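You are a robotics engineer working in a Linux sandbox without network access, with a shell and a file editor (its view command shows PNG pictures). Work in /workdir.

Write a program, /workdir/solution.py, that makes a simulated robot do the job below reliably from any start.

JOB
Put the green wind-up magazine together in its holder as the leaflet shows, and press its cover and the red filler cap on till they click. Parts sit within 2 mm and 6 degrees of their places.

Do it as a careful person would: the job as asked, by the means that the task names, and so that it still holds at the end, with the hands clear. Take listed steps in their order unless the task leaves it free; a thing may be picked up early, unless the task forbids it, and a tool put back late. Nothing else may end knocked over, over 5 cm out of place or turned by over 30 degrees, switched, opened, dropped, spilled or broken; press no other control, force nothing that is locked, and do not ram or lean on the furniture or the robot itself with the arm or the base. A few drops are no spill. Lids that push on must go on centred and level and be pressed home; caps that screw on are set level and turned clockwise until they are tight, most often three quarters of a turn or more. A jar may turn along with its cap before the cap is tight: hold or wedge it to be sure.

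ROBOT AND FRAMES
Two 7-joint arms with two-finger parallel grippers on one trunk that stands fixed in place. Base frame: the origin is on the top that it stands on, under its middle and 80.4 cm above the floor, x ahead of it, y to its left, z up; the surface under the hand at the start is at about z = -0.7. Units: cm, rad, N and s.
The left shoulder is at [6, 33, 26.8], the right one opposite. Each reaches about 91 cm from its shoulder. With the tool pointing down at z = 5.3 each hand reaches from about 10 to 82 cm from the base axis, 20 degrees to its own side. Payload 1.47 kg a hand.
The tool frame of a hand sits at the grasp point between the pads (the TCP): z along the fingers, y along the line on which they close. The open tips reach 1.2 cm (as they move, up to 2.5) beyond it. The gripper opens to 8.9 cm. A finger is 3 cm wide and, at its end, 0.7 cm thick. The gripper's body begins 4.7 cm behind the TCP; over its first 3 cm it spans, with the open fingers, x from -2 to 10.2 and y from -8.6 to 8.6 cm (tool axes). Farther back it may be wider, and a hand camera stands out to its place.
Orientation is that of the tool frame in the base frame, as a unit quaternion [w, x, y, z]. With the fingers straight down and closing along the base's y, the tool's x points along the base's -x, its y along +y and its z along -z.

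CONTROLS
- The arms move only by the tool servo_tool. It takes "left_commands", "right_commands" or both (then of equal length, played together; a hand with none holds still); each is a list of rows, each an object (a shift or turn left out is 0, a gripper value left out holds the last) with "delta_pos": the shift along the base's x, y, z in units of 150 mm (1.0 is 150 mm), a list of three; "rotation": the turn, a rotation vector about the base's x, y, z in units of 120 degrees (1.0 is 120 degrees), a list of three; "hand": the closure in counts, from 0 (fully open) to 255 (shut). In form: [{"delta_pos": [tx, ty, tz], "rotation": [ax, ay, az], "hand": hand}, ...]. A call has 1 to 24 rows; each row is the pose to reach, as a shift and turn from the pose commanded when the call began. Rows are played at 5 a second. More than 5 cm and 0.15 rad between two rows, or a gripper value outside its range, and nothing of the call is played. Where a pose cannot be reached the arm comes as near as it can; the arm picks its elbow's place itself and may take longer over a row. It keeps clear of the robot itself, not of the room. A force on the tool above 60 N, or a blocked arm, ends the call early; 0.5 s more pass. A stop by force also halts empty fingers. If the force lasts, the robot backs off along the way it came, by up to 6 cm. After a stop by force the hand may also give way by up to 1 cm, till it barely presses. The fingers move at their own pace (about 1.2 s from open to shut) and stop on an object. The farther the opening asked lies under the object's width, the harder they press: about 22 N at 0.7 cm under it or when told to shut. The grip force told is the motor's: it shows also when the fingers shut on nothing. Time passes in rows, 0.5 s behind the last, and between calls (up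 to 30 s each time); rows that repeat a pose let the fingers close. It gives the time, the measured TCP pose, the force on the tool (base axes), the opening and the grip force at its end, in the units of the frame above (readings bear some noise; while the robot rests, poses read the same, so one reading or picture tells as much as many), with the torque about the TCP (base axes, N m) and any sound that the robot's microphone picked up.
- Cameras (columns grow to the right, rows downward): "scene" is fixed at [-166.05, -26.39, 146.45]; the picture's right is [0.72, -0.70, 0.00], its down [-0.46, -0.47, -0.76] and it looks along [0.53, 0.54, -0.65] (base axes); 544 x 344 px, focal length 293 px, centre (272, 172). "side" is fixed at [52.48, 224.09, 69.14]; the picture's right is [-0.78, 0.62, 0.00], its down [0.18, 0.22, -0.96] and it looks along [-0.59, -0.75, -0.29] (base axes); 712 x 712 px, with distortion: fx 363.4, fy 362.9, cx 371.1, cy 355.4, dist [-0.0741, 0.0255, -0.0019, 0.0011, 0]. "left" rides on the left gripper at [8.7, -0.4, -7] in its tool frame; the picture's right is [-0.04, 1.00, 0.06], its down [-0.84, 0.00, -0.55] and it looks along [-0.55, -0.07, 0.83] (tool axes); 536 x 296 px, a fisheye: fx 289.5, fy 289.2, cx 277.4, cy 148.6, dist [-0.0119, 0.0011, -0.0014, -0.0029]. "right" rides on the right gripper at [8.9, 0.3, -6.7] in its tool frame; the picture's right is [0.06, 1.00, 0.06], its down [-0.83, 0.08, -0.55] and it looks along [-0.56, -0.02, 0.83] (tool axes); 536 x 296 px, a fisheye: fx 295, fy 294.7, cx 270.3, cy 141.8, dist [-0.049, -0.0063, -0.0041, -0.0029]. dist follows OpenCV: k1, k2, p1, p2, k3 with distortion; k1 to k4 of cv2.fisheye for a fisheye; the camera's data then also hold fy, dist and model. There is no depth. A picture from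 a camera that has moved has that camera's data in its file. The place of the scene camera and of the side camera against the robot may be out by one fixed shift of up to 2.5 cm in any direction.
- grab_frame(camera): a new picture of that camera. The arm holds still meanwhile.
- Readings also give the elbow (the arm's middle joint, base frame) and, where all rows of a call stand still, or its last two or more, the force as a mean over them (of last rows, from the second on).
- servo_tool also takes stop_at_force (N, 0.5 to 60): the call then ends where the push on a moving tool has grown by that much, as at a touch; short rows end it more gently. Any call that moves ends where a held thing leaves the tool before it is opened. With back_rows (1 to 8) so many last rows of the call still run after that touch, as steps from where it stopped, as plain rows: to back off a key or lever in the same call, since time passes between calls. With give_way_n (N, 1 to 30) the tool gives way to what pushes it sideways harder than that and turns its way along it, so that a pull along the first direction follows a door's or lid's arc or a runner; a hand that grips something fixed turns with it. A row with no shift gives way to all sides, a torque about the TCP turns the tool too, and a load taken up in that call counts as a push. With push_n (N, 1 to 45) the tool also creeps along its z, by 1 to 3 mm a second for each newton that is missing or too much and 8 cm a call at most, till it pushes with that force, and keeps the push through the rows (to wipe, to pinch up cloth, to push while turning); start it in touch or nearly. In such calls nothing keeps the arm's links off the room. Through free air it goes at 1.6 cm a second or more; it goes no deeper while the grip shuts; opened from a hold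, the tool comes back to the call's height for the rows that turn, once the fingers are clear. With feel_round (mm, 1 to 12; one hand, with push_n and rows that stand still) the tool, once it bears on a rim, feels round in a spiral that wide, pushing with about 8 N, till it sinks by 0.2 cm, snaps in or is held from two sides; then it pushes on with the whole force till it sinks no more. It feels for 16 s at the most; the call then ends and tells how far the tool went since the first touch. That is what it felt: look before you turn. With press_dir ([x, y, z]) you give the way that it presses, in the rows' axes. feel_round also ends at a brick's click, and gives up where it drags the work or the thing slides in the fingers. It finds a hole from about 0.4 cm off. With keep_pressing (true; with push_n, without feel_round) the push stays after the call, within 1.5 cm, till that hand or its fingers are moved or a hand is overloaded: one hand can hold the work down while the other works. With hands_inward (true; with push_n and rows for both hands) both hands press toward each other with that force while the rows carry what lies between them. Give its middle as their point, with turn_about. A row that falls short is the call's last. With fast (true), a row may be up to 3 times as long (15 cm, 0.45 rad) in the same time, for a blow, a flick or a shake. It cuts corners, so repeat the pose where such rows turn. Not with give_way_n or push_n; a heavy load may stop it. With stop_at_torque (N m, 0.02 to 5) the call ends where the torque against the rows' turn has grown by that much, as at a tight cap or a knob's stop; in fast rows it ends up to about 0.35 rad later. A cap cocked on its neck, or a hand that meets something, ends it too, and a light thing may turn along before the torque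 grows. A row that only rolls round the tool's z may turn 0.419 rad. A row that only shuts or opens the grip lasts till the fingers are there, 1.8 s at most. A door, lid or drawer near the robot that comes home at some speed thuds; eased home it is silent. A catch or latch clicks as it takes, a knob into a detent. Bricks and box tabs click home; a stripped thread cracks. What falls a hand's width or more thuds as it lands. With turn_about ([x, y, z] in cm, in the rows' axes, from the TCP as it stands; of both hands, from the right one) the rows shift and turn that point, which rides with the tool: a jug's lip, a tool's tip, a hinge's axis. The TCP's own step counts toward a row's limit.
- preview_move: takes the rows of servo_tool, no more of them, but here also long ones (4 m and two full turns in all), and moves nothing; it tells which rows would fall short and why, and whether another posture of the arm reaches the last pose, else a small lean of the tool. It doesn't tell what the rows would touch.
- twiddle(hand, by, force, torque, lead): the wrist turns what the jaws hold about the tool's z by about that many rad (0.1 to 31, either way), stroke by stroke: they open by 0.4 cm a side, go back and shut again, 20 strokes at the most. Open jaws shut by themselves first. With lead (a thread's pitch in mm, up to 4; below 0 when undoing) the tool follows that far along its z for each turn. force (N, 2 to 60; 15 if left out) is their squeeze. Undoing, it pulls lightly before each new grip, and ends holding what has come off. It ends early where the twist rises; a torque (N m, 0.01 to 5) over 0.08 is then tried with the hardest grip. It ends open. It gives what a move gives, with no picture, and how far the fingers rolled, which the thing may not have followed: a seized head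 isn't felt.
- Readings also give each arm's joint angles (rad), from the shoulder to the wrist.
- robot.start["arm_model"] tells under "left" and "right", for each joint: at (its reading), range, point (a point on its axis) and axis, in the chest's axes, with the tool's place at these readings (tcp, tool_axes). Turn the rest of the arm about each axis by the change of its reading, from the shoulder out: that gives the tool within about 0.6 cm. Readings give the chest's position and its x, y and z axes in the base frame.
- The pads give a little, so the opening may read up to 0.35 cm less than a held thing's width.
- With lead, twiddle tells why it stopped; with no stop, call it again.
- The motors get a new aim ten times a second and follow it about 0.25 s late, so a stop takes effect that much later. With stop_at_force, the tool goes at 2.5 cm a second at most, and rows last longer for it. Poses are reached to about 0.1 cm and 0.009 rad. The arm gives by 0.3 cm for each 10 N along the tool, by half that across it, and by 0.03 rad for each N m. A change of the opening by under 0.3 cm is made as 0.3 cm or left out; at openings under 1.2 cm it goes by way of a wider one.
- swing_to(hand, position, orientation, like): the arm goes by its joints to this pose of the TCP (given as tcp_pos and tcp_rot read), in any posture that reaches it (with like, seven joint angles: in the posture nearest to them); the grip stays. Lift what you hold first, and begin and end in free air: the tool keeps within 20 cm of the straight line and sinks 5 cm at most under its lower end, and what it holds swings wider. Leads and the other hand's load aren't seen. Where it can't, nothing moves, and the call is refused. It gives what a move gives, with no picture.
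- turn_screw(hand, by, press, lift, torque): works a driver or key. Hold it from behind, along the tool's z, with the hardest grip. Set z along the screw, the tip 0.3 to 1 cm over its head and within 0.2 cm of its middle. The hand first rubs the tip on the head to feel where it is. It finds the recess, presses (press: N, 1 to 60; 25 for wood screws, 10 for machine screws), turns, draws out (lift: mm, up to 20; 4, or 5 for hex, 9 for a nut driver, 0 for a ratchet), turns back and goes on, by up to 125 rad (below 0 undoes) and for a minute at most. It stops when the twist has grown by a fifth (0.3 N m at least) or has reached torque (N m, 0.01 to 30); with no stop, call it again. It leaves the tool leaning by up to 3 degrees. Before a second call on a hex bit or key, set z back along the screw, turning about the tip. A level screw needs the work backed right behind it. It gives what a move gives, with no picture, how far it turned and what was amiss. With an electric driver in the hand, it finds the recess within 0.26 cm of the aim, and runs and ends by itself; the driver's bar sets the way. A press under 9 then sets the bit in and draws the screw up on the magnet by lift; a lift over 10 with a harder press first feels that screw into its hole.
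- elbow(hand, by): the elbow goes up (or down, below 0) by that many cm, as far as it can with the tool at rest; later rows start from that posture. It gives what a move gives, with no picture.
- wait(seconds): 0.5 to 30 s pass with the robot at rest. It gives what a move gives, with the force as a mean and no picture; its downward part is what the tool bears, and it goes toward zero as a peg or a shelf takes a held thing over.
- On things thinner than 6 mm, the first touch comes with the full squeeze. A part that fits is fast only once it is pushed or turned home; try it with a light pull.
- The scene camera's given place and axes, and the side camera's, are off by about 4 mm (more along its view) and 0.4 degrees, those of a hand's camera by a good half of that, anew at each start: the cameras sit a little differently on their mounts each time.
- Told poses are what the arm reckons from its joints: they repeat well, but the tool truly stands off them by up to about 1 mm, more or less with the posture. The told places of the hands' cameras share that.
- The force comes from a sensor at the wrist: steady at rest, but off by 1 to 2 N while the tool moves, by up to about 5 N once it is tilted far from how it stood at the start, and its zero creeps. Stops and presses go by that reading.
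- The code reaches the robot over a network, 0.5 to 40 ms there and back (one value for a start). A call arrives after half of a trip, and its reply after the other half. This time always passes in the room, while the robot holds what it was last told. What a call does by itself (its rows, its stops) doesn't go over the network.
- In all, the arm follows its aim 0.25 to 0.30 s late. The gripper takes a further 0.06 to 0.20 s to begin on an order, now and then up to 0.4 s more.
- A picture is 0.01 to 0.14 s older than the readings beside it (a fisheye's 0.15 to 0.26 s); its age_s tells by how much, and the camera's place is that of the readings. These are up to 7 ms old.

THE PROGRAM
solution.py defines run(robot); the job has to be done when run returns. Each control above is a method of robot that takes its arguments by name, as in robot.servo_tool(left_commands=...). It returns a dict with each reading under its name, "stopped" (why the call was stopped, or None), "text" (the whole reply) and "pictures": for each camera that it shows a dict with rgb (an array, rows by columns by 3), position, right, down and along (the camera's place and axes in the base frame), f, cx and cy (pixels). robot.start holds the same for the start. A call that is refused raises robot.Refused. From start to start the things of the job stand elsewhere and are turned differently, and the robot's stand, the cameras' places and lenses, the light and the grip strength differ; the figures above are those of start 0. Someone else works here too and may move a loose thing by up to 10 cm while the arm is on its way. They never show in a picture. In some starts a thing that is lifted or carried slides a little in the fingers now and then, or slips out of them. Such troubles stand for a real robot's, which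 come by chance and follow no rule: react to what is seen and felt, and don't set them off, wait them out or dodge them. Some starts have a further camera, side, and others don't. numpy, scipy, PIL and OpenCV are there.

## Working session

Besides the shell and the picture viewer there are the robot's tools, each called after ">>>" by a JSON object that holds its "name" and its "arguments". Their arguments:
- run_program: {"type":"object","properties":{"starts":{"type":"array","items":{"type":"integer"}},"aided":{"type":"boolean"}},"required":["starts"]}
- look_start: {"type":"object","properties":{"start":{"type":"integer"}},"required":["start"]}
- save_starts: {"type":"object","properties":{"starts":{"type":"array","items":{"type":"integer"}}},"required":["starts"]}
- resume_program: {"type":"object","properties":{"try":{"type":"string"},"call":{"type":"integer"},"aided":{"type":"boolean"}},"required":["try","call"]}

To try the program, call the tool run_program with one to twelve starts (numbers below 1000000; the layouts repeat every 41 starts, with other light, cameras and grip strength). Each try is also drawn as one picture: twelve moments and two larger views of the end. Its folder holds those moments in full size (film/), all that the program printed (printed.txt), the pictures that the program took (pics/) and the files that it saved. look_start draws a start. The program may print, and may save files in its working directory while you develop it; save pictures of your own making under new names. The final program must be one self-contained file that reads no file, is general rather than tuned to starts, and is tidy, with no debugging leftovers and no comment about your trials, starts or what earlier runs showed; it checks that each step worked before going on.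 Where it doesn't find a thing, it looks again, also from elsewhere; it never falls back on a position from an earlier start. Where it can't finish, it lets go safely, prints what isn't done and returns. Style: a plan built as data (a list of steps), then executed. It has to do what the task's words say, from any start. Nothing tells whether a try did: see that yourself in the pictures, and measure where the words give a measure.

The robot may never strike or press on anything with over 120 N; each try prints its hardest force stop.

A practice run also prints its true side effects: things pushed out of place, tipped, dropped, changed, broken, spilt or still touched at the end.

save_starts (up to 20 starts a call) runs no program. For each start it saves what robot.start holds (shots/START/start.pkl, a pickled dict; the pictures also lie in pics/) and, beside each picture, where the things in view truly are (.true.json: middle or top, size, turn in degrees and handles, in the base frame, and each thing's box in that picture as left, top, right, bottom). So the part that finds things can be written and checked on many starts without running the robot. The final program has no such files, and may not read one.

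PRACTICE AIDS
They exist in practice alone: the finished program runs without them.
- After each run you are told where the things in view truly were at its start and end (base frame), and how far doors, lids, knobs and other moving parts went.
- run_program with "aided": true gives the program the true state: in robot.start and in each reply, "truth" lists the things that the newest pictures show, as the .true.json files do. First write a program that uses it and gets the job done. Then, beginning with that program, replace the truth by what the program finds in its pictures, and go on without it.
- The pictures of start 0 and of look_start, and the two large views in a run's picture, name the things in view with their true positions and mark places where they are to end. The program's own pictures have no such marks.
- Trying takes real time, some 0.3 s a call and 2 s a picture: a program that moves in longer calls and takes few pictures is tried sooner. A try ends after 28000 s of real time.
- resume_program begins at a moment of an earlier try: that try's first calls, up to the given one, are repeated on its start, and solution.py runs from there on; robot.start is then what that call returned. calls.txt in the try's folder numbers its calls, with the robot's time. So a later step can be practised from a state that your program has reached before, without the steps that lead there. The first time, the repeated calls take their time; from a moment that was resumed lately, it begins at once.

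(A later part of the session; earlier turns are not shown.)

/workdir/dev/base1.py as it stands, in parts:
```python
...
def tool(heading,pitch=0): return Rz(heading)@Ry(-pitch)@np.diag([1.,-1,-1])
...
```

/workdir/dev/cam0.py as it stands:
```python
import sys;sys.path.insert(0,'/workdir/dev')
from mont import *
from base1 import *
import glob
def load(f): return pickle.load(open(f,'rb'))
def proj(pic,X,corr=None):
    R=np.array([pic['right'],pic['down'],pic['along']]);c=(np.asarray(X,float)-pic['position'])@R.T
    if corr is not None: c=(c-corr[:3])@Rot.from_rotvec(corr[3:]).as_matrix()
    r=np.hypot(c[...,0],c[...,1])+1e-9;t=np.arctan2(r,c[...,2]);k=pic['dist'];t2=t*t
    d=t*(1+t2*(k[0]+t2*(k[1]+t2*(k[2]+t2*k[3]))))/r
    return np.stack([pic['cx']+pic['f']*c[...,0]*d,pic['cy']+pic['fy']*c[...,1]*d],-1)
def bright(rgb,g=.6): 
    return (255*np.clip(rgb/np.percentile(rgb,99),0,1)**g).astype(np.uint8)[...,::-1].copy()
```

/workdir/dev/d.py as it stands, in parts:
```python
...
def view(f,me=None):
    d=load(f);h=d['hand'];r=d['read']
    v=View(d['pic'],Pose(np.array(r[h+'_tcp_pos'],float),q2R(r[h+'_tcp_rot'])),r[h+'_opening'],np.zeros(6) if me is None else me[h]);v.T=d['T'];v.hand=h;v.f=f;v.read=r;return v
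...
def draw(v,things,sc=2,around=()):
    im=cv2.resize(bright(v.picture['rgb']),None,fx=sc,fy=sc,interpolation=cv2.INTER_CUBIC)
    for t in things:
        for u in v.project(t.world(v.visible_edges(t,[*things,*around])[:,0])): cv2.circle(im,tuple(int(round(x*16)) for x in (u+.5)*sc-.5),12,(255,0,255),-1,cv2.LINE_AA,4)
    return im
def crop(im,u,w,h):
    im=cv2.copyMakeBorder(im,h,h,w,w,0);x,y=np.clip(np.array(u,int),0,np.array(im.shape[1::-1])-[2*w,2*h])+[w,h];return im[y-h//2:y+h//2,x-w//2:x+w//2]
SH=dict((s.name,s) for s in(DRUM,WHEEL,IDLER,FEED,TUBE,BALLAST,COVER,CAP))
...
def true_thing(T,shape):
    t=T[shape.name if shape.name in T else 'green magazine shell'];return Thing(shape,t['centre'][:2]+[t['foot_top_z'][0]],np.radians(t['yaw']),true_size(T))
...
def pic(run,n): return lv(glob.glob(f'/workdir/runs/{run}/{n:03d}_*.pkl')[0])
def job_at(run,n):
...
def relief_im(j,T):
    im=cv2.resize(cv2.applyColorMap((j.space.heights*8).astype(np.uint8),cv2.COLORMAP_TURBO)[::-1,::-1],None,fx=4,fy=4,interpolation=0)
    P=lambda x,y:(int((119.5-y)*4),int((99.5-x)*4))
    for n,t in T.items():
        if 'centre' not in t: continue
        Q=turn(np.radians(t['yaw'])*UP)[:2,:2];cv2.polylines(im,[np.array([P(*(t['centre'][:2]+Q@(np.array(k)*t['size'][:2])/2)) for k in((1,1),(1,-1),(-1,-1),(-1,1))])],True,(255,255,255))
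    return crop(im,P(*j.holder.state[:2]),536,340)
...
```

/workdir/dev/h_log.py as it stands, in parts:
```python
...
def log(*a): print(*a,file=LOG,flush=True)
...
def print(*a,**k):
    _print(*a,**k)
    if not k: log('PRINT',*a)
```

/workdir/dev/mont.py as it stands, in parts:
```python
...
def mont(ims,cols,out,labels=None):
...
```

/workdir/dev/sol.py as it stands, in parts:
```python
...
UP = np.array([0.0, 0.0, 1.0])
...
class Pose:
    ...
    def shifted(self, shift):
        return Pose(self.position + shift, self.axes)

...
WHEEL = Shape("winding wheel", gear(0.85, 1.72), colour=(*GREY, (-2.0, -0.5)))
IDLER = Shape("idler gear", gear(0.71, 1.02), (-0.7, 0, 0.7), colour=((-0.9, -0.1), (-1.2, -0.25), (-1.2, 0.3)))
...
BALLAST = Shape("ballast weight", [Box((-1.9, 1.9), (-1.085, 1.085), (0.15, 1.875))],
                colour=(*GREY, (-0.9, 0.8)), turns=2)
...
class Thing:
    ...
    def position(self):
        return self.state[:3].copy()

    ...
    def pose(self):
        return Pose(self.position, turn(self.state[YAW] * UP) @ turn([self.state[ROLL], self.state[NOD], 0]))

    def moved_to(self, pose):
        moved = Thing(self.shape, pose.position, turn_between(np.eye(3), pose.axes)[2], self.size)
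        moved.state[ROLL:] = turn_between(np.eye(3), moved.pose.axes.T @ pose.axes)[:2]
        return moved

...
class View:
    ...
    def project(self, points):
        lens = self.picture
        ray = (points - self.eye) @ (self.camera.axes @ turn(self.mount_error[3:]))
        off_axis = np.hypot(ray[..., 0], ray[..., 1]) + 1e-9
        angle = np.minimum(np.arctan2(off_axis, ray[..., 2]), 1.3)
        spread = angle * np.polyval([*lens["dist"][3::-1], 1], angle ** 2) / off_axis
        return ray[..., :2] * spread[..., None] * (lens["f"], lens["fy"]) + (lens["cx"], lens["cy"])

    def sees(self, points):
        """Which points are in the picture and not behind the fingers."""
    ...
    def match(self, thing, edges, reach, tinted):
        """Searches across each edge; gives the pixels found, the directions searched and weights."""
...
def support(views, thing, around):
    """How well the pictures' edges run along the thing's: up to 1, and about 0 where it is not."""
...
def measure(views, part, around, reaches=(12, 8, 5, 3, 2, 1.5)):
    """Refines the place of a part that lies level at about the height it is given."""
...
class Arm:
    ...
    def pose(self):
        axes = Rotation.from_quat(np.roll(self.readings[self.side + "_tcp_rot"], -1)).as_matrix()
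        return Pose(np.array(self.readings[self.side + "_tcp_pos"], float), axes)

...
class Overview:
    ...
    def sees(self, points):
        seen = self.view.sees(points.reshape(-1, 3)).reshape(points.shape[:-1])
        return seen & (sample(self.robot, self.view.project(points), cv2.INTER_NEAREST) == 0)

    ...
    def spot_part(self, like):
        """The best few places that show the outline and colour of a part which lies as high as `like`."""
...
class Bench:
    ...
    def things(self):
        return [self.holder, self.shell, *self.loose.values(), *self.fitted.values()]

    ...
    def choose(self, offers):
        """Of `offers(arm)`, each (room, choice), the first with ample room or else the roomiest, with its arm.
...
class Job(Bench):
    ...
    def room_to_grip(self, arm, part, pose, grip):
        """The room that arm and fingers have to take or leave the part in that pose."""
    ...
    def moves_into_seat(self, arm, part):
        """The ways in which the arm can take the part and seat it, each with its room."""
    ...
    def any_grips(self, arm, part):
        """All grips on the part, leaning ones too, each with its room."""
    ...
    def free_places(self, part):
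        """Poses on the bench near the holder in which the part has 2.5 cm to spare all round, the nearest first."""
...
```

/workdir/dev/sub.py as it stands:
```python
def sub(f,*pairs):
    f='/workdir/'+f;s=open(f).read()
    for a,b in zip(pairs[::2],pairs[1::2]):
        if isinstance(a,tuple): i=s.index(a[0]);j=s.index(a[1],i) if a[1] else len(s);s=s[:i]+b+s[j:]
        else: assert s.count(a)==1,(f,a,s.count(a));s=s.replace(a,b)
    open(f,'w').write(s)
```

View /workdir/dev/c.png

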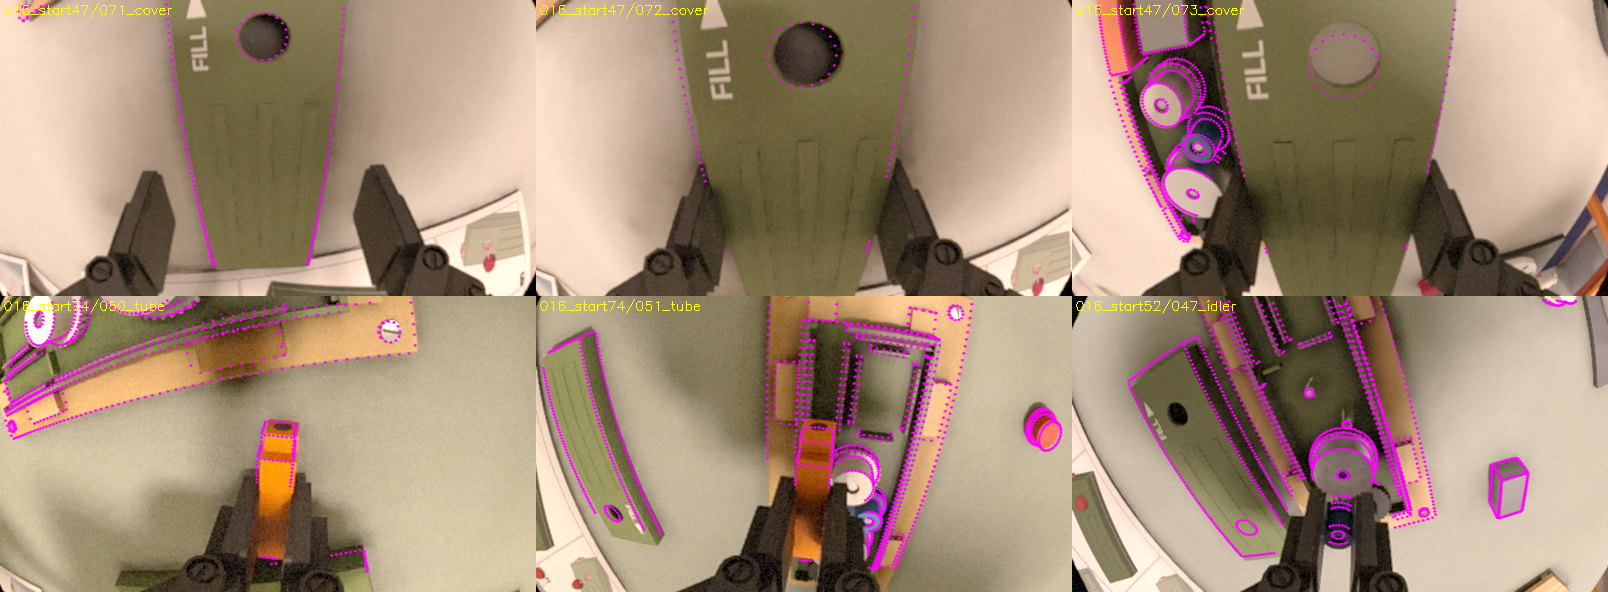

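```bash
cd /workdir/dev && cat > t22.py <<'E'
from d import *
import re,collections
def picks(pat=('01[2-9]_*','02*')):
    for run in sorted(r for p in pat for r in glob.glob('/workdir/runs/'+p)):
        if not os.path.exists(run+'/log.txt'): continue
        name=None
        for l in open(run+'/log.txt'):
            m=re.search(r'pic (\d+)_',l)
            if m: n=int(m.group(1))
            if l.startswith('best_move'): name=[k for k in SH if k in l][0]
            if l.startswith('measure_grip'): yield run.split('/')[-1],n,name
def old(V,p,around):
    measure(V[:1],p,around);measure(V[:2],p,around)
def narrow(V,p,around):
    measure(V[:1],p,around);measure(V[:2],p,around,(3,2,1.5))
def multi(V,p,around):
    measure(V[:1],p,around)
    T=[p.moved_to(p.pose.shifted(d*np.cross(V[1].tool.axes[:,1],UP))) for d in(0,-.2,.2,-.4,.4)]
    for t in T: measure(V[:2],t,around,(3,2,1.5))
    p.state[:]=max(T,key=lambda t:support(V[:2],t,around)).state
def first(V,p,around): measure(V[:1],p,around)
if __name__=='__main__':
  E=collections.defaultdict(list);F=(first,old,narrow,multi)
  for run,n,name in picks():
    V=[pic(run,n-2),pic(run,n-1)];v=V[0]
    if name not in v.things or name not in V[1].T or v.things[name].state[2]>v.things['holder'].state[2]: continue
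    around=[t for k,t in v.things.items() if k!=name];e=[]
    for f in F:
        p=v.things[name].moved_to(v.things[name].pose);f(V,p,around);e.append((np.array(V[1].T[name]['centre'])-p.position)@np.cross(v.tool.axes[:,1],UP))
    E[name].append(e)
    if abs(e[-1])>.15: print(run,n,name,np.array(e),'z',round(V[1].T[name]['foot_top_z'][0]-p.state[2],2))
  for k,e in E.items(): print(k,len(e),'mean',np.mean(e,0),'sd',np.std(e,0),'max',np.abs(e).max(0))
E
python t22.py
```

```text
016_start47 96 red filler cap [0.31 0.28 0.3  0.31] z -0.05
016_start52 42 idler gear [0.09 0.15 0.16 0.16] z -0.16
016_start65 102 red filler cap [0.15 0.18 0.19 0.18] z -0.05
016_start71 29 idler gear [-0.19 -0.21 -0.19 -0.19] z 0.03
016_start74 56 ballast weight [0.18 0.2  0.2  0.2 ] z -0.11
016_start78 44 feed gear [-0.15 -0.17 -0.17 -0.17] z 0.1
spring drum 32 mean [-0.   -0.01 -0.01 -0.01] sd [0.05 0.05 0.05 0.05] max [0.13 0.13 0.13 0.13]
winding wheel 22 mean [0.01 0.01 0.01 0.01] sd [0.05 0.06 0.06 0.06] max [0.14 0.14 0.14 0.14]
idler gear 21 mean [-0.01 -0.   -0.   -0.  ] sd [0.07 0.09 0.08 0.07] max [0.19 0.22 0.19 0.19]
feed gear 22 mean [-0.02 -0.02 -0.02 -0.02] sd [0.06 0.06 0.06 0.06] max [0.15 0.17 0.17 0.17]
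orange feed tube 15 mean [ 0.02 -0.    0.02  0.02] sd [0.08 0.11 0.08 0.08] max [0.16 0.29 0.14 0.14]
ballast weight 16 mean [0.03 0.04 0.04 0.05] sd [0.08 0.08 0.08 0.07] max [0.18 0.2  0.2  0.2 ]
green magazine cover 17 mean [-0.02 -0.03 -0.01  0.01] sd [0.09 0.12 0.09 0.06] max [0.3  0.36 0.29 0.15]
red filler cap 10 mean [0.06 0.06 0.08 0.07] sd [0.11 0.1  0.1  0.1 ] max [0.31 0.28 0.3  0.31]
```

```bash
cd /workdir; sed -i "s/s\/swing_to it found.\*\/\//s\/swing_to it found.*\/\/; s\/\\\\{'stops so far[^}]*\\\\}?\/\//" dev/sec; dev/sec 016_start52 'seat the winding' 'RESULT' | tail -n 20 | head -13 | cut -c1-110; grep -m1 -B6 -A3 'stops so far' runs/016_start52/log.txt | cut -c1-330 | tail -5| dev/lg; dev/sec 016_start52 'seat the feed' 'no way to the holder' | grep -v '#' | tail -8
```

```text
 #170 servo l [32.15,40.39,6.69] F [0.2,-0.2,-0.1] w 1.51 21.1 
 #171 servo l [32.19,40.42,5.52] F [0.0,0.0,0.9] w 1.51 20.6 FORCE
 #172 servo l [32.21,40.42,5.52] F [-0.2,-0.1,0.8] w 1.51 20.9 FORCE
lower insert 1.60 xy [ 0.069 -0.065]
 #174 pic 033_wheel
 inhand true 0.07,0.03,0.05
 #175 servo l [32.09,40.5,3.9] F [0.0,-0.1,0.8] w 1.51 21.4 {'push_n': 10,'feel_round': 3} {'stopped': 'stoppe
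 #176 servo l [32.21,40.51,4.18] F [0.1,-0.9,5.5] w 2.12 0.0 FORCE
 #177 servo l [32.11,40.59,6.47] F [0.1,-0.1,0.1] w 2.16 0.0 
 #178 servo l [32.03,40.52,6.78] F [-0.2,0.0,0.1] w 2.16 0.0 
 #179 servo l [32.01,40.52,6.77] F [-0.1,0.0,0.1] w 0.0 16.5 
 #180 servo l [32.01,40.51,4.85] F [-0.1,-0.2,0.8] w 0.0 17.1 FORCE
lower touch 0.01 xy [-0.139 0.069]
 #175 t267.1 servo l [32.09, 40.5, 3.9] F [0.0, -0.1, 0.8] w 1.51 21.4 {'push_n': 10, 'feel_round': 3} {'stopped': 'stopped in row 4 (left hand): it sank and bears again, or is held from two sides', 'the left tool went since the first touch': [-0.17, 0.08, -1.58], 'stopped in row 4 (l
 #176 t268.2 servo l [32.21, 40.51, 4.18] F [0.1, -0.9, 5.5] w 2.12 0.0 {'stopped': 'stopped in row 2 (left hand): the force on the tool passed its limit at 60 N (the readings are from after the stop)', 'stops so far': '1, the hardest at 60 N', 'stopped in row 2 (left hand)': 'the fo
 #177 t270.3 servo l [32.11, 40.59, 6.47] F [0.1, -0.1, 0.1] w 2.16 0.0 {'stops so far': '1, the hardest at 60 N'}
 #178 t271.3 servo l [32.03, 40.52, 6.78] F [-0.2, 0.0, 0.1] w 2.16 0.0 {'stops so far': '1, the hardest at 60 N'}
 #179 t272.9 servo l [32.01, 40.52, 6.77] F [-0.1, 0.0, 0.1] w 0.0 16.5 {'stops so far': '1, the hardest at 60 N'}
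PRINT the right hand found no way to the holder.
PRINT the right hand found no way to the holder.
PRINT the right hand found no way to the holder.
PRINT the right hand found no way to the holder.
PRINT the right hand found no way to the holder.
PRINT the right hand found no way to the holder.
PRINT Not done: seat the feed; seat the tube; seat the ballast; lay the cover on; press the cover till it clicks; set the filler c
END calls 589 t 859.0 cpu 139
```

```bash
cd /workdir; for r in runs/01[36]_*; do grep -A1 'lower touch' $r/log.txt | grep '^calibrate' | sed 's/.*views [0-9.]* \[//; s/\].*//' | awk '{printf "%s/%s ",$3,$6}'; echo -n "| "; done; echo; dev/sec 016_start75 'seat the orange' 'did not close' | grep -v 'swing\|merit' | tail -12| cut -c1-110; dev/sec 016_start65 'seat the ballast' 'no way to' | grep -v 'swing' | tail -9 | cut -c1-120;  dev/sec 016_start56 'seat the winding' 'not near' | grep -v 'swing\|servo' | tail -17 | tr '\n' ';'; echo; dev/sec 016_start73 'survey' 'calibrate the' | grep 'wheel'; cd dev; python - <<'E'
from d import *
last=None
for f in sorted(glob.glob('/workdir/runs/016_start73/*.pkl')):
    c=load(f)['T'].get('yellow pellet bottle',{}).get('centre')
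    if c!=last: print(f[-14:],c)
    last=c
E
```

```text
| | | | | | | | | | | | | | | | | | 
PRINT the fingers did not close on the tube.
PRINT the fingers did not close on the tube.
PRINT the fingers did not close on the tube.
PRINT the fingers did not close on the tube.
PRINT the fingers did not close on the tube.
PRINT the fingers did not close on the tube.
PRINT the fingers did not close on the tube.
PRINT the fingers did not close on the tube.
PRINT the fingers did not close on the tube.
PRINT the fingers did not close on the tube.
PRINT Not done: seat the tube; seat the ballast; lay the cover on; press the cover till it clicks; set the fil
END calls 606 t 958.2 cpu 120
lower touch 0.25 xy [-0.003 0.032]
 #605 servo r [20.58,3.02,6.49] F [-7.4,-18.7,44.6] w 0.0 22.3 {'push_n': 45} {'heard': 'snap'}
 #606 servo r [20.51,2.91,6.68] F [0.7,0.5,0.3] w 0.0 21.4 
 #607 servo r [20.51,2.94,6.53] F [0.7,0.4,0.9] w 0.0 22.0 FORCE
lower touch 0.13 xy [-0.033 -0.058]
 #608 servo r [20.56,2.96,9.97] F [0.5,0.6,0.2] w 0.0 21.3 
RESULT true -0.10,0.07,0.16
PRINT The magazine is assembled.
END calls 610 t 1016.9 cpu 162
 #206 pic 038_wheel;best_lie 5 views 1 guesses 0.27 [21.088 16.124 0.394 -1.665 1.066 0.941 -0.033 -0.002] true 0.11,0.08,-0.09;PRINT the wheel is not near where it was.;PRINT the wheel is not near where it was.;PRINT the wheel was not found.; #290 pic 054_wheel; #295 pic 055_wheel; #299 pic 056_wheel; #303 pic 057_wheel; #306 pic 058_wheel;find_part cover [0.64 0.3 ] true 0.56,0.17,-0.06 yaw 2;find_part tube [0.53 0.18] true -0.38,-0.42,-0.06 yaw -177;find_part cap [0.71] true -0.08,-0.07,-0.06;find_part idler [0.56] true 0.12,0.03,-0.06;find_part wheel [0.25 0.24 0.19] true -2.78,-26.52,1.14;find_part feed [0.58 0.32 0.26] true 0.02,0.08,-0.06;find_part ballast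 [0.62 0.27 0.16] true 0.12,0.13,-0.06 yaw -2;
find_part wheel [0.23 0.2 0.2 ] true -21.29,-0.90,-0.03
/001_first.pkl [25.9, 25.8, 7.0]
3/015_drum.pkl [25.8, 26.0, 7.0]
/023_wheel.pkl [25.1, 26.9, 7.0]
/026_wheel.pkl [24.2, 27.8, 7.0]
```

```bash
cd /workdir && sed -i 's|awk "/$2/,/$3/"|awk "/$2/{p=1} p{print} p\&\&/$3/{exit}"|' dev/sec && dev/sec 016_start73 '014_' '015_drum' | cut -c1-100; dev/sec 016_start73 '022_' '026_' | grep -v 'REFUSED' | cut -c1-100; cd dev; python - <<'E'
from d import *
I=[]
for run,n in(('016_start73',7),('016_start73',22),('016_start48',30)):
    j=job_at(run,n);I.append(relief_im(j,pic(run,n).T)[22:318])
    if n==7: print(j.space.heights[60:73,119:132])
for n in(1,6,7): I.append(draw(pic('016_start73',n),[],1))
mont(I,3,'c.png')
E
```

```text
 #69 pic 014_cal
calibrate 7 views 0.53 [28.64 3.478 0.682 -1.56 1.031 0.972] true -0.04,-0.08,-0.08 yaw 0 me [-0.093
support calibrate shell 0.64 
support calibrate shell 0.47 
 #70 swing r [28.61,7.1,8.12] F [0.1,0.2,0.1] w 8.88 0.1 
 #71 servo r [28.59,7.01,7.33] F [-0.1,0.1,0.0] w 8.88 0.0 
 #72 servo r [28.63,7.08,7.35] F [0.0,0.1,0.1] w 0.0 19.9 
 #73 servo r [28.56,7.12,5.15] F [0.3,0.0,0.9] w 0.0 17.9 FORCE
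lower touch 0.02 xy [-0.041 0.052]
 #74 servo r [28.61,7.1,8.69] F [0.1,0.3,0.0] w 0.0 19.7 
calibrate 7 views 0.53 [28.638 3.478 0.701 -1.56 1.03 0.964] true -0.04,0.02,-0.10 yaw 0 me [-0.095 
===== seat the drum #74
 #75 swing r [27.7,22.68,14.16] F [0.2,-0.3,0.0] w 0.0 19.4 
 #76 swing r [36.84,26.6,19.63] F [-0.1,-0.9,-0.2] w 0.0 20.0 
 #77 servo r [36.84,26.6,19.64] F [-0.1,-0.9,-0.1] w 8.88 0.1 
 #79 pic 015_drum
 #118 pic 022_wheel
find_part wheel [0.2 0.04] true -21.29,-1.22,-0.16
best_move wheel right seat=True room 3.0 pitch 0.00
 #119 servo r [28.53,18.78,27.67] F [0.2,-0.3,-0.8] w 3.11 0.0 
 #120 swing r [35.36,15.29,19.9] F [-0.1,-0.5,0.0] w 3.11 0.0 
 #121 swing r [29.1,23.51,12.06] F [0.3,-0.4,0.1] w 3.11 0.1 
 #123 pic 023_wheel
support pick wheel 0.07 true -21.08,-1.66,-0.16
PRINT the wheel is not where it was seen.
 #124 swing r [41.2,28.14,15.89] F [-0.1,-0.5,-0.5] w 3.11 0.0 
 #125 swing r [33.54,23.14,19.69] F [0.4,0.5,0.1] w 3.11 0.0 
 #126 servo r [33.54,23.14,19.69] F [0.4,0.2,0.0] w 8.88 0.1 
 #128 pic 024_wheel
find_part wheel [0.15] true -20.53,-2.35,-0.16
 #129 swing r [29.17,23.99,22.3] F [0.4,0.2,-0.6] w 8.88 0.0 
 #130 swing r [27.87,22.96,24.98] F [0.4,-0.2,-0.8] w 8.88 0.1 
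 #131 swing r [28.46,19.1,27.68] F [0.1,-0.5,-1.0] w 8.88 0.0 
 #133 pic 025_wheel
find_part wheel [0.18] true -20.59,-2.35,-0.16
best_move wheel right seat=True room 3.0 pitch 0.00
 #134 servo r [28.51,19.11,27.68] F [0.4,-0.7,-1.0] w 3.16 0.0 
 #135 swing r [34.98,16.0,19.87] F [-0.3,-0.6,-0.4] w 3.16 0.0 
 #136 swing r [28.38,24.63,12.09] F [0.2,-0.2,-0.2] w 3.16 0.0 
 #138 pic 026_wheel
[[ 0  0  0  0  0  0  0  0  0  0  0  0  0]
 [ 0  0  0  0  0  0  0  0  0  0  0  0  0]
 [ 0  0  0  0  0  0  0  0  0  0  0  0  0]
 [ 0  0  0  0  0  0  0  0  0  0  0  0  0]
 [ 0  0  0  0  0  0  0  0  0  0  0  0  0]
 [ 0  0  0  0  0  0 17 17 16  2  0  0  0]
 [ 0  0  0  0  0  0 17 17 16  2  0  0  0]
 [ 0  0  0  0  0  2 17 17 16  0  0  0  0]
 [ 0  0  0  0  0  2  4  4  0  0  0  0  0]
 [ 0  0  0  0  0  0  4  4  0  0  0  0  0]
 [ 0  0  0  0  0  0  0  0  0  0  0  0  0]
 [ 0  0  0  0  0  0  0  0  0  0  0  0  0]
 [ 0  0  0  0  0  0  0  0  0  0  0  0  0]]Traceback (most recent call last):
  File "<stdin>", line 4, in <module>
  File "/workdir/dev/d.py", line 47, in job_at
    a.aim=a.pose;a.mount_error[:]=me[a.side];a.parking=np.array(([p for p in P if p.hand!=a.side] or [p for p in(pic(run,k) for k in range(n,n+15)) if p.hand!=a.side] or P)[-1].read[a.side+'_joint angles'])
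                                                                                                                ^^^^^^^^^^^^^^^^^^^^^^^^^^^^^^^^^^^
  File "/workdir/dev/d.py", line 47, in <genexpr>
    a.aim=a.pose;a.mount_error[:]=me[a.side];a.parking=np.array(([p for p in P if p.hand!=a.side] or [p for p in(pic(run,k) for k in range(n,n+15)) if p.hand!=a.side] or P)[-1].read[a.side+'_joint angles'])
                                                                                                                 ~~~^^^^^^^
  File "/workdir/dev/d.py", line 42, in pic
    def pic(run,n): return lv(glob.glob(f'/workdir/runs/{run}/{n:03d}_*.pkl')[0])
                              ~~~~~~~~~~~~~~~~~~~~~~~~~~~~~~~~~~~~~~~~~~~~~~~^^^
IndexError: list index out of range
```

View /workdir/dev/c.png

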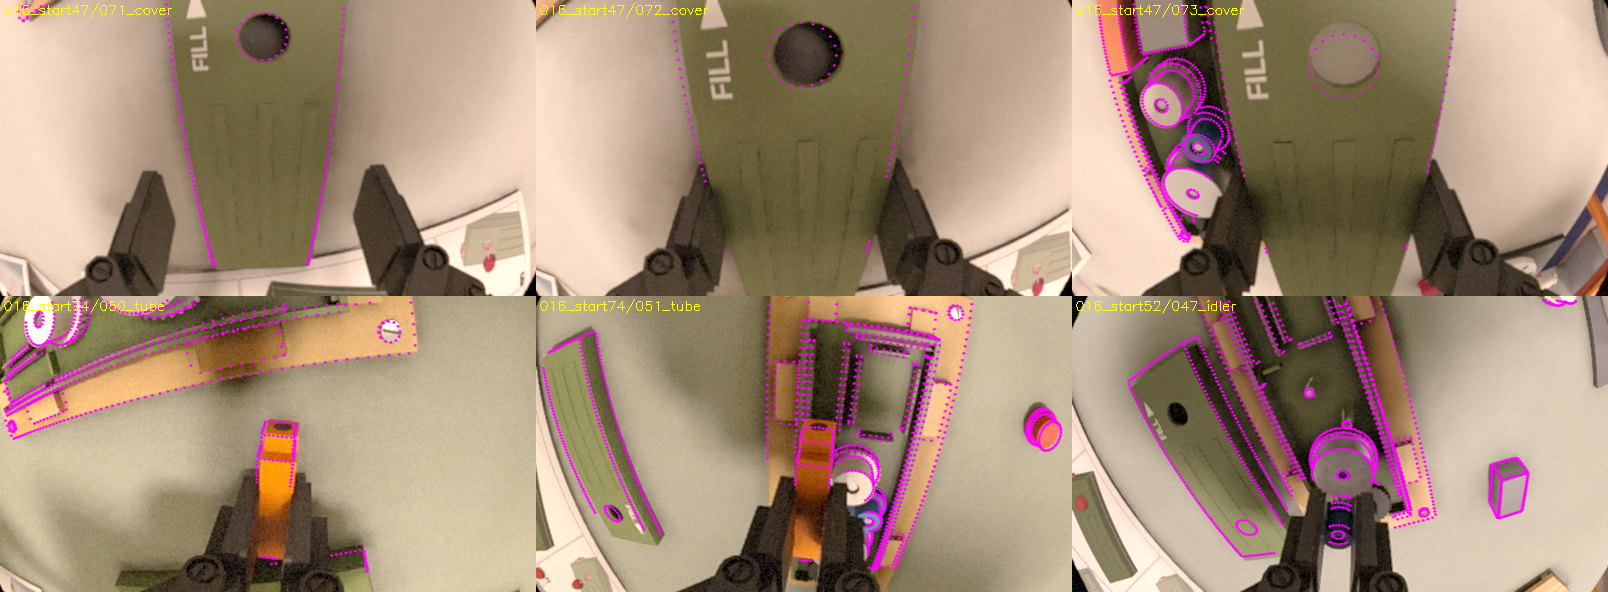

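```bash
cd /workdir/dev; python - <<'E'
from sub import sub
sub('dev/d.py',"for k in range(n,n+15))","for k in range(n,min(n+15,len(glob.glob(f'/workdir/runs/{run}/*.pkl')))))")
from d import *
I=[]
for run,n in(('016_start73',7),('016_start48',30)):
    j=job_at(run,n);I.append(relief_im(j,pic(run,n).T)[22:318])
    if n==7:
        w=true_thing(pic(run,7).T,WHEEL)
        for k,o in enumerate(j.overviews):
            S=[(round(m,2),round(s,2)) for m,s,p in o.spot_part(w) if np.linalg.norm(p.position-w.position)<1.5];t=w.moved_to(w.pose);measure([o.view],t,[],(3,2,1.5))
            print(k+1,o.sees(w.position[None]+UP),S,round(support([o.view],t,[]),2))
for n in(1,2,6,7): I.append(draw(pic('016_start73',n),[],1))
mont(I,3,'c.png')
E
```

```text
1 [False] [] 0.63
2 [ True] [(np.float64(0.34), np.float64(-0.11))] 0.62
3 [False] [] 0.56
4 [False] [] 0.0
5 [False] [] 0.0
6 [False] [] 0.0
7 [ True] [] 0.12
```

View /workdir/dev/c.png

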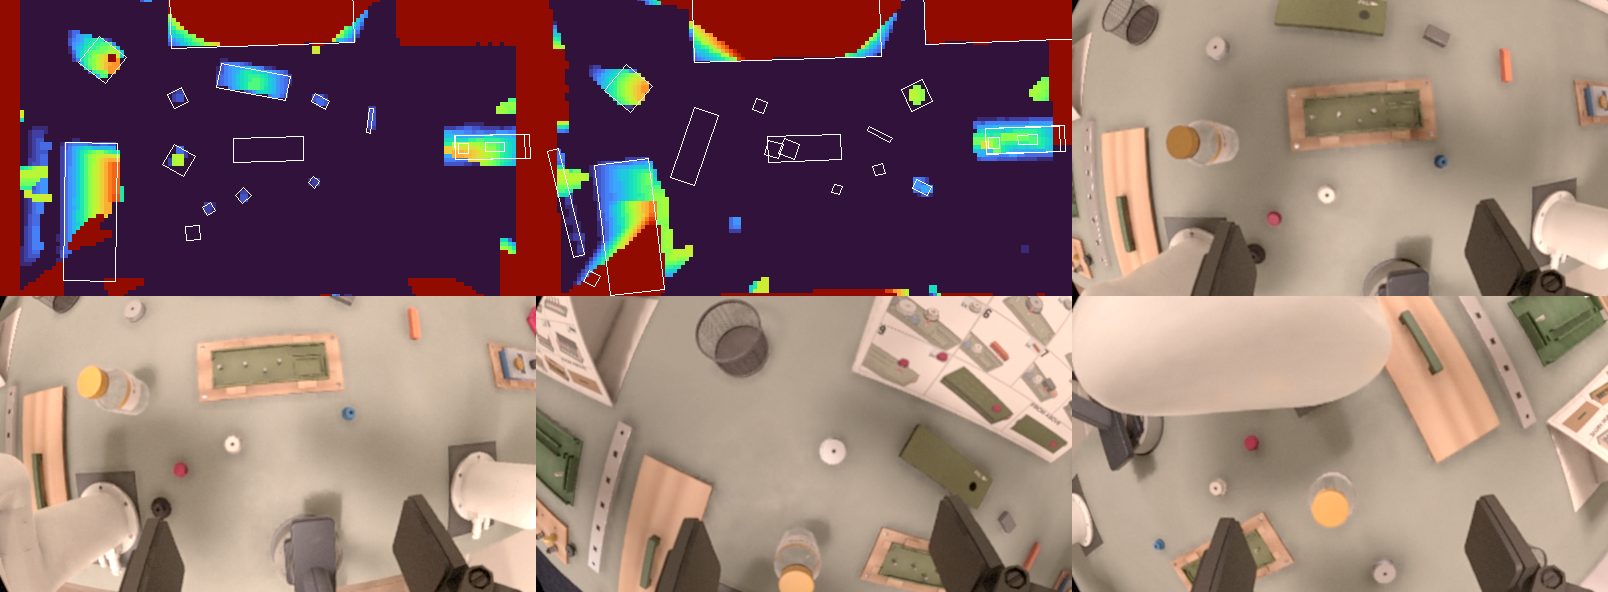

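```bash
cd /workdir && python - <<'E'
import glob,re,numpy as np,collections
T=collections.defaultdict(list);F=collections.defaultdict(list);low=[]
for f in glob.glob('runs/01[236]_*/log.txt'):
    for l in open(f):
        m=re.search(r'pic (\d+)',l)
        if m: n=m.group(1)
        m=re.match(r'find_part (.*) \[(.*)\] true (\S+)',l)
        if m:
            k=m.group(1).replace(' gear','').split()[-1];v=[float(x) for x in m.group(2).split()];e=np.hypot(*[float(x) for x in m.group(3).split(',')][:2])
            if e<1: T[k].append(v[0]);F[k]+=v[1:2]
            else: F[k].append(v[0])
            if e<1 and v[0]<.3 or e>1 and v[0]>.3: low.append('%s/%s %s %s%.2f'%(f[5:-8].replace('_start','_'),n,k,'' if e<1 else 'FALSE',v[0]))
for k in T: print(k,len(T[k]),np.percentile(T[k],[0,5,15,50]).round(2),'false',np.percentile(F[k],[50,90,100]).round(2))
print('; '.join(low))
E
dev/sec 016_start75 'seat the orange' 'did not close' | grep -v 'swing\|merit' | tail -11| cut -c1-110; dev/sec 016_start65 'seat the ballast' 'no way to' | tail -8 | cut -c1-120;  dev/sec 016_start56 'seat the winding' 'not near' | grep -v 'swing\|servo' | tail -16 | tr '\n' ';'
```

```text
cover 51 [0.12 0.27 0.4  0.56] false [0.31 0.42 0.45]
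tube 62 [0.22 0.34 0.5  0.57] false [0.24 0.31 0.37]
cap 54 [0.11 0.45 0.54 0.68] false [-0.04  0.09  0.16]
idler 61 [0.53 0.54 0.56 0.6 ] false [-0.02  0.07  0.11]
wheel 42 [0.38 0.43 0.47 0.58] false [0.19 0.33 0.5 ]
feed 61 [0.23 0.3  0.48 0.57] false [0.14 0.36 0.42]
drum 67 [0.28 0.37 0.4  0.56] false [0.14 0.34 0.41]
weight 72 [0.25 0.28 0.31 0.44] false [0.21 0.36 0.52]
016_78/036 feed 0.27; 016_78/071 cover 0.29; 016_74/063 cover 0.29; 016_74/079 cover 0.12; 016_74/080 cover 0.19; 016_74/096 cover 0.25; 012_1/022 drum 0.28; 013_6/007 cap 0.11; 013_6/047 feed 0.23; 013_6/051 feed 0.23; 013_6/069 weight 0.25; 013_6/070 weight 0.27; 013_6/091 cover FALSE0.39; 013_6/092 cover FALSE0.35; 012_5/097 cover FALSE0.43; 012_5/098 cover FALSE0.39; 016_65/057 weight 0.28; 016_65/058 weight 0.27; 016_65/064 weight 0.29; 016_65/066 weight 0.28; 016_65/076 weight 0.29; 016_47/007 cap 0.15; 016_47/050 tube 0.22; 016_47/051 tube 0.26; 016_47/067 cover FALSE0.31; 016_56/045 tube 0.28; 016_48/009 weight FALSE0.45
 #368 pic 063_tube
support pick tube 0.88 true -0.01,0.09,-0.14 yaw 0
 #369 servo r [11.44,18.25,4.93] F [-0.9,-0.5,0.2] w 6.63 0.1 
 #371 pic 064_tube
support pick tube 0.82 true -0.02,0.08,-0.17 yaw 0
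 #372 servo r [10.96,18.37,4.1] F [-0.6,-0.4,-0.1] w 6.63 0.0 
 #373 servo r [10.08,18.59,2.41] F [-0.5,-0.4,-0.3] w 6.69 0.0 
lower pick 0.03 xy [ 0.015 -0.042]
 #374 servo r [10.06,18.66,2.41] F [-0.6,-0.2,0.1] w 6.0 27.6 
 #375 servo r [10.06,18.66,2.41] F [-0.6,-0.2,0.0] w 6.69 0.2 
PRINT the fingers did not close on the tube.
find_part ballast [0.31 0.21 0.18] true 0.12,0.08,0.02 yaw 1
best_move ballast right seat=False room 2.5 pitch 0.68
 #303 servo r [24.88,32.79,26.82] F [0.1,0.6,0.4] w 4.85 0.0 
route right [20. 26. 9.] room 0.7 n3
 #304 swing r [23.14,38.32,20.88] F [-0.1,0.4,0.2] w 4.85 0.0 
REFUSED 
 #305 preview SHORT the arm would meet the other arm; short by 1.
PRINT there is no way to the ballast.
lower insert 0.03 xy [-0.009 0.04 ];lower touch 0.01 xy [0.031 0.021]; #184 pic 033_wheel;sight_holder [ 0.005 -0.038 -0.001 -0. ];measure seat off [-0.1 -0.031 0.012] yaw 0.000;support check_seated wheel 0.19 true 0.05,0.02,-0.02;PRINT the wheel does not sit in its place.; #188 pic 034_wheel;find_part wheel [] NONE; #193 pic 035_wheel;find_part wheel [] NONE; #197 pic 036_wheel; #200 pic 037_wheel; #206 pic 038_wheel;best_lie 5 views 1 guesses 0.27 [21.088 16.124 0.394 -1.665 1.066 0.941 -0.033 -0.002] true 0.11,0.08,-0.09;PRINT the wheel is not near where it was.;
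```

```bash
cd /workdir/dev
python - <<'E'
from d import *
run='016_start48';j=job_at(run,9);v=pic(run,10);b=v.things['ballast weight'];print(b.state[:4]);I=[]
for o in j.overviews:
    for t in (b,true_thing(v.T,BALLAST)):
        if o.sees(t.position[None]+UP)[0]:
            u=t.moved_to(t.pose);measure([o.view],u,[],(3,2,1.5));im=crop(draw(o.view,[u],3),o.view.project(t.position+UP)*3,160,130);cv2.putText(im,'%s %.2f'%('F' if t is b else 'T',support([o.view],u,[])),(3,14),0,.5,(0,0,255));I.append(im)
mont(I,8,'c.png')
j=job_at(run,30);p=j.loose[IDLER]
for a in j.arms:
    G=sorted(j.any_grips(a,p),key=lambda g:-g[0]);print(a.side,[(round(r,1),round(g.axes[2,0],2)) for r,g in G[:3]],'seat',max([r for r,m in j.moves_into_seat(a,p)],default=None))
w,a,g=j.choose(lambda arm:j.any_grips(arm,p));print(w,a.side,g.axes[2,0])
R={}
for t in j.free_places(p):
    k=tuple(t.position[:2].round().astype(int).tolist());R.setdefault(k,[-9,round(j.choose(lambda arm:j.moves_into_seat(arm,t))[0],1)]) if k not in R else 0;R[k][0]=max(R[k][0],round(j.room_to_grip(a,p,t.pose,g),1))
print({k:list(map(float,v)) for k,v in R.items()})
E
```

```text
[ 0.28 38.23 -0.09  0.  ]
right [(np.float64(2.4), np.float64(-0.48)), (np.float64(1.9), np.float64(-0.48)), (np.float64(1.8), np.float64(-0.48))] seat None
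left [(np.float64(2.4), np.float64(-0.48)), (np.float64(2.4), np.float64(-0.48)), (np.float64(2.4), np.float64(-0.48))] seat None
2.3687105834455355 left -0.479425538604203
{(17, 35): [2.8, -inf], (17, 28): [2.8, -inf], (17, 42): [2.8, -inf], (13, 42): [2.7, -inf], (18, 21): [2.2, -inf], (14, 21): [1.0, -inf], (16, 49): [2.8, -inf], (12, 49): [2.8, -inf], (37, 36): [2.8, -inf], (37, 29): [2.8, -inf], (16, 56): [2.8, -inf], (37, 43): [2.8, -inf], (12, 56): [2.8, -inf], (37, 22): [2.8, -inf], (41, 36): [2.8, -inf], (41, 29): [2.8, -inf], (41, 43): [2.8, -inf], (41, 22): [2.8, -inf], (16, 63): [2.8, -inf], (26, 64): [2.8, -inf], (40, 64): [2.8, -inf]}
```

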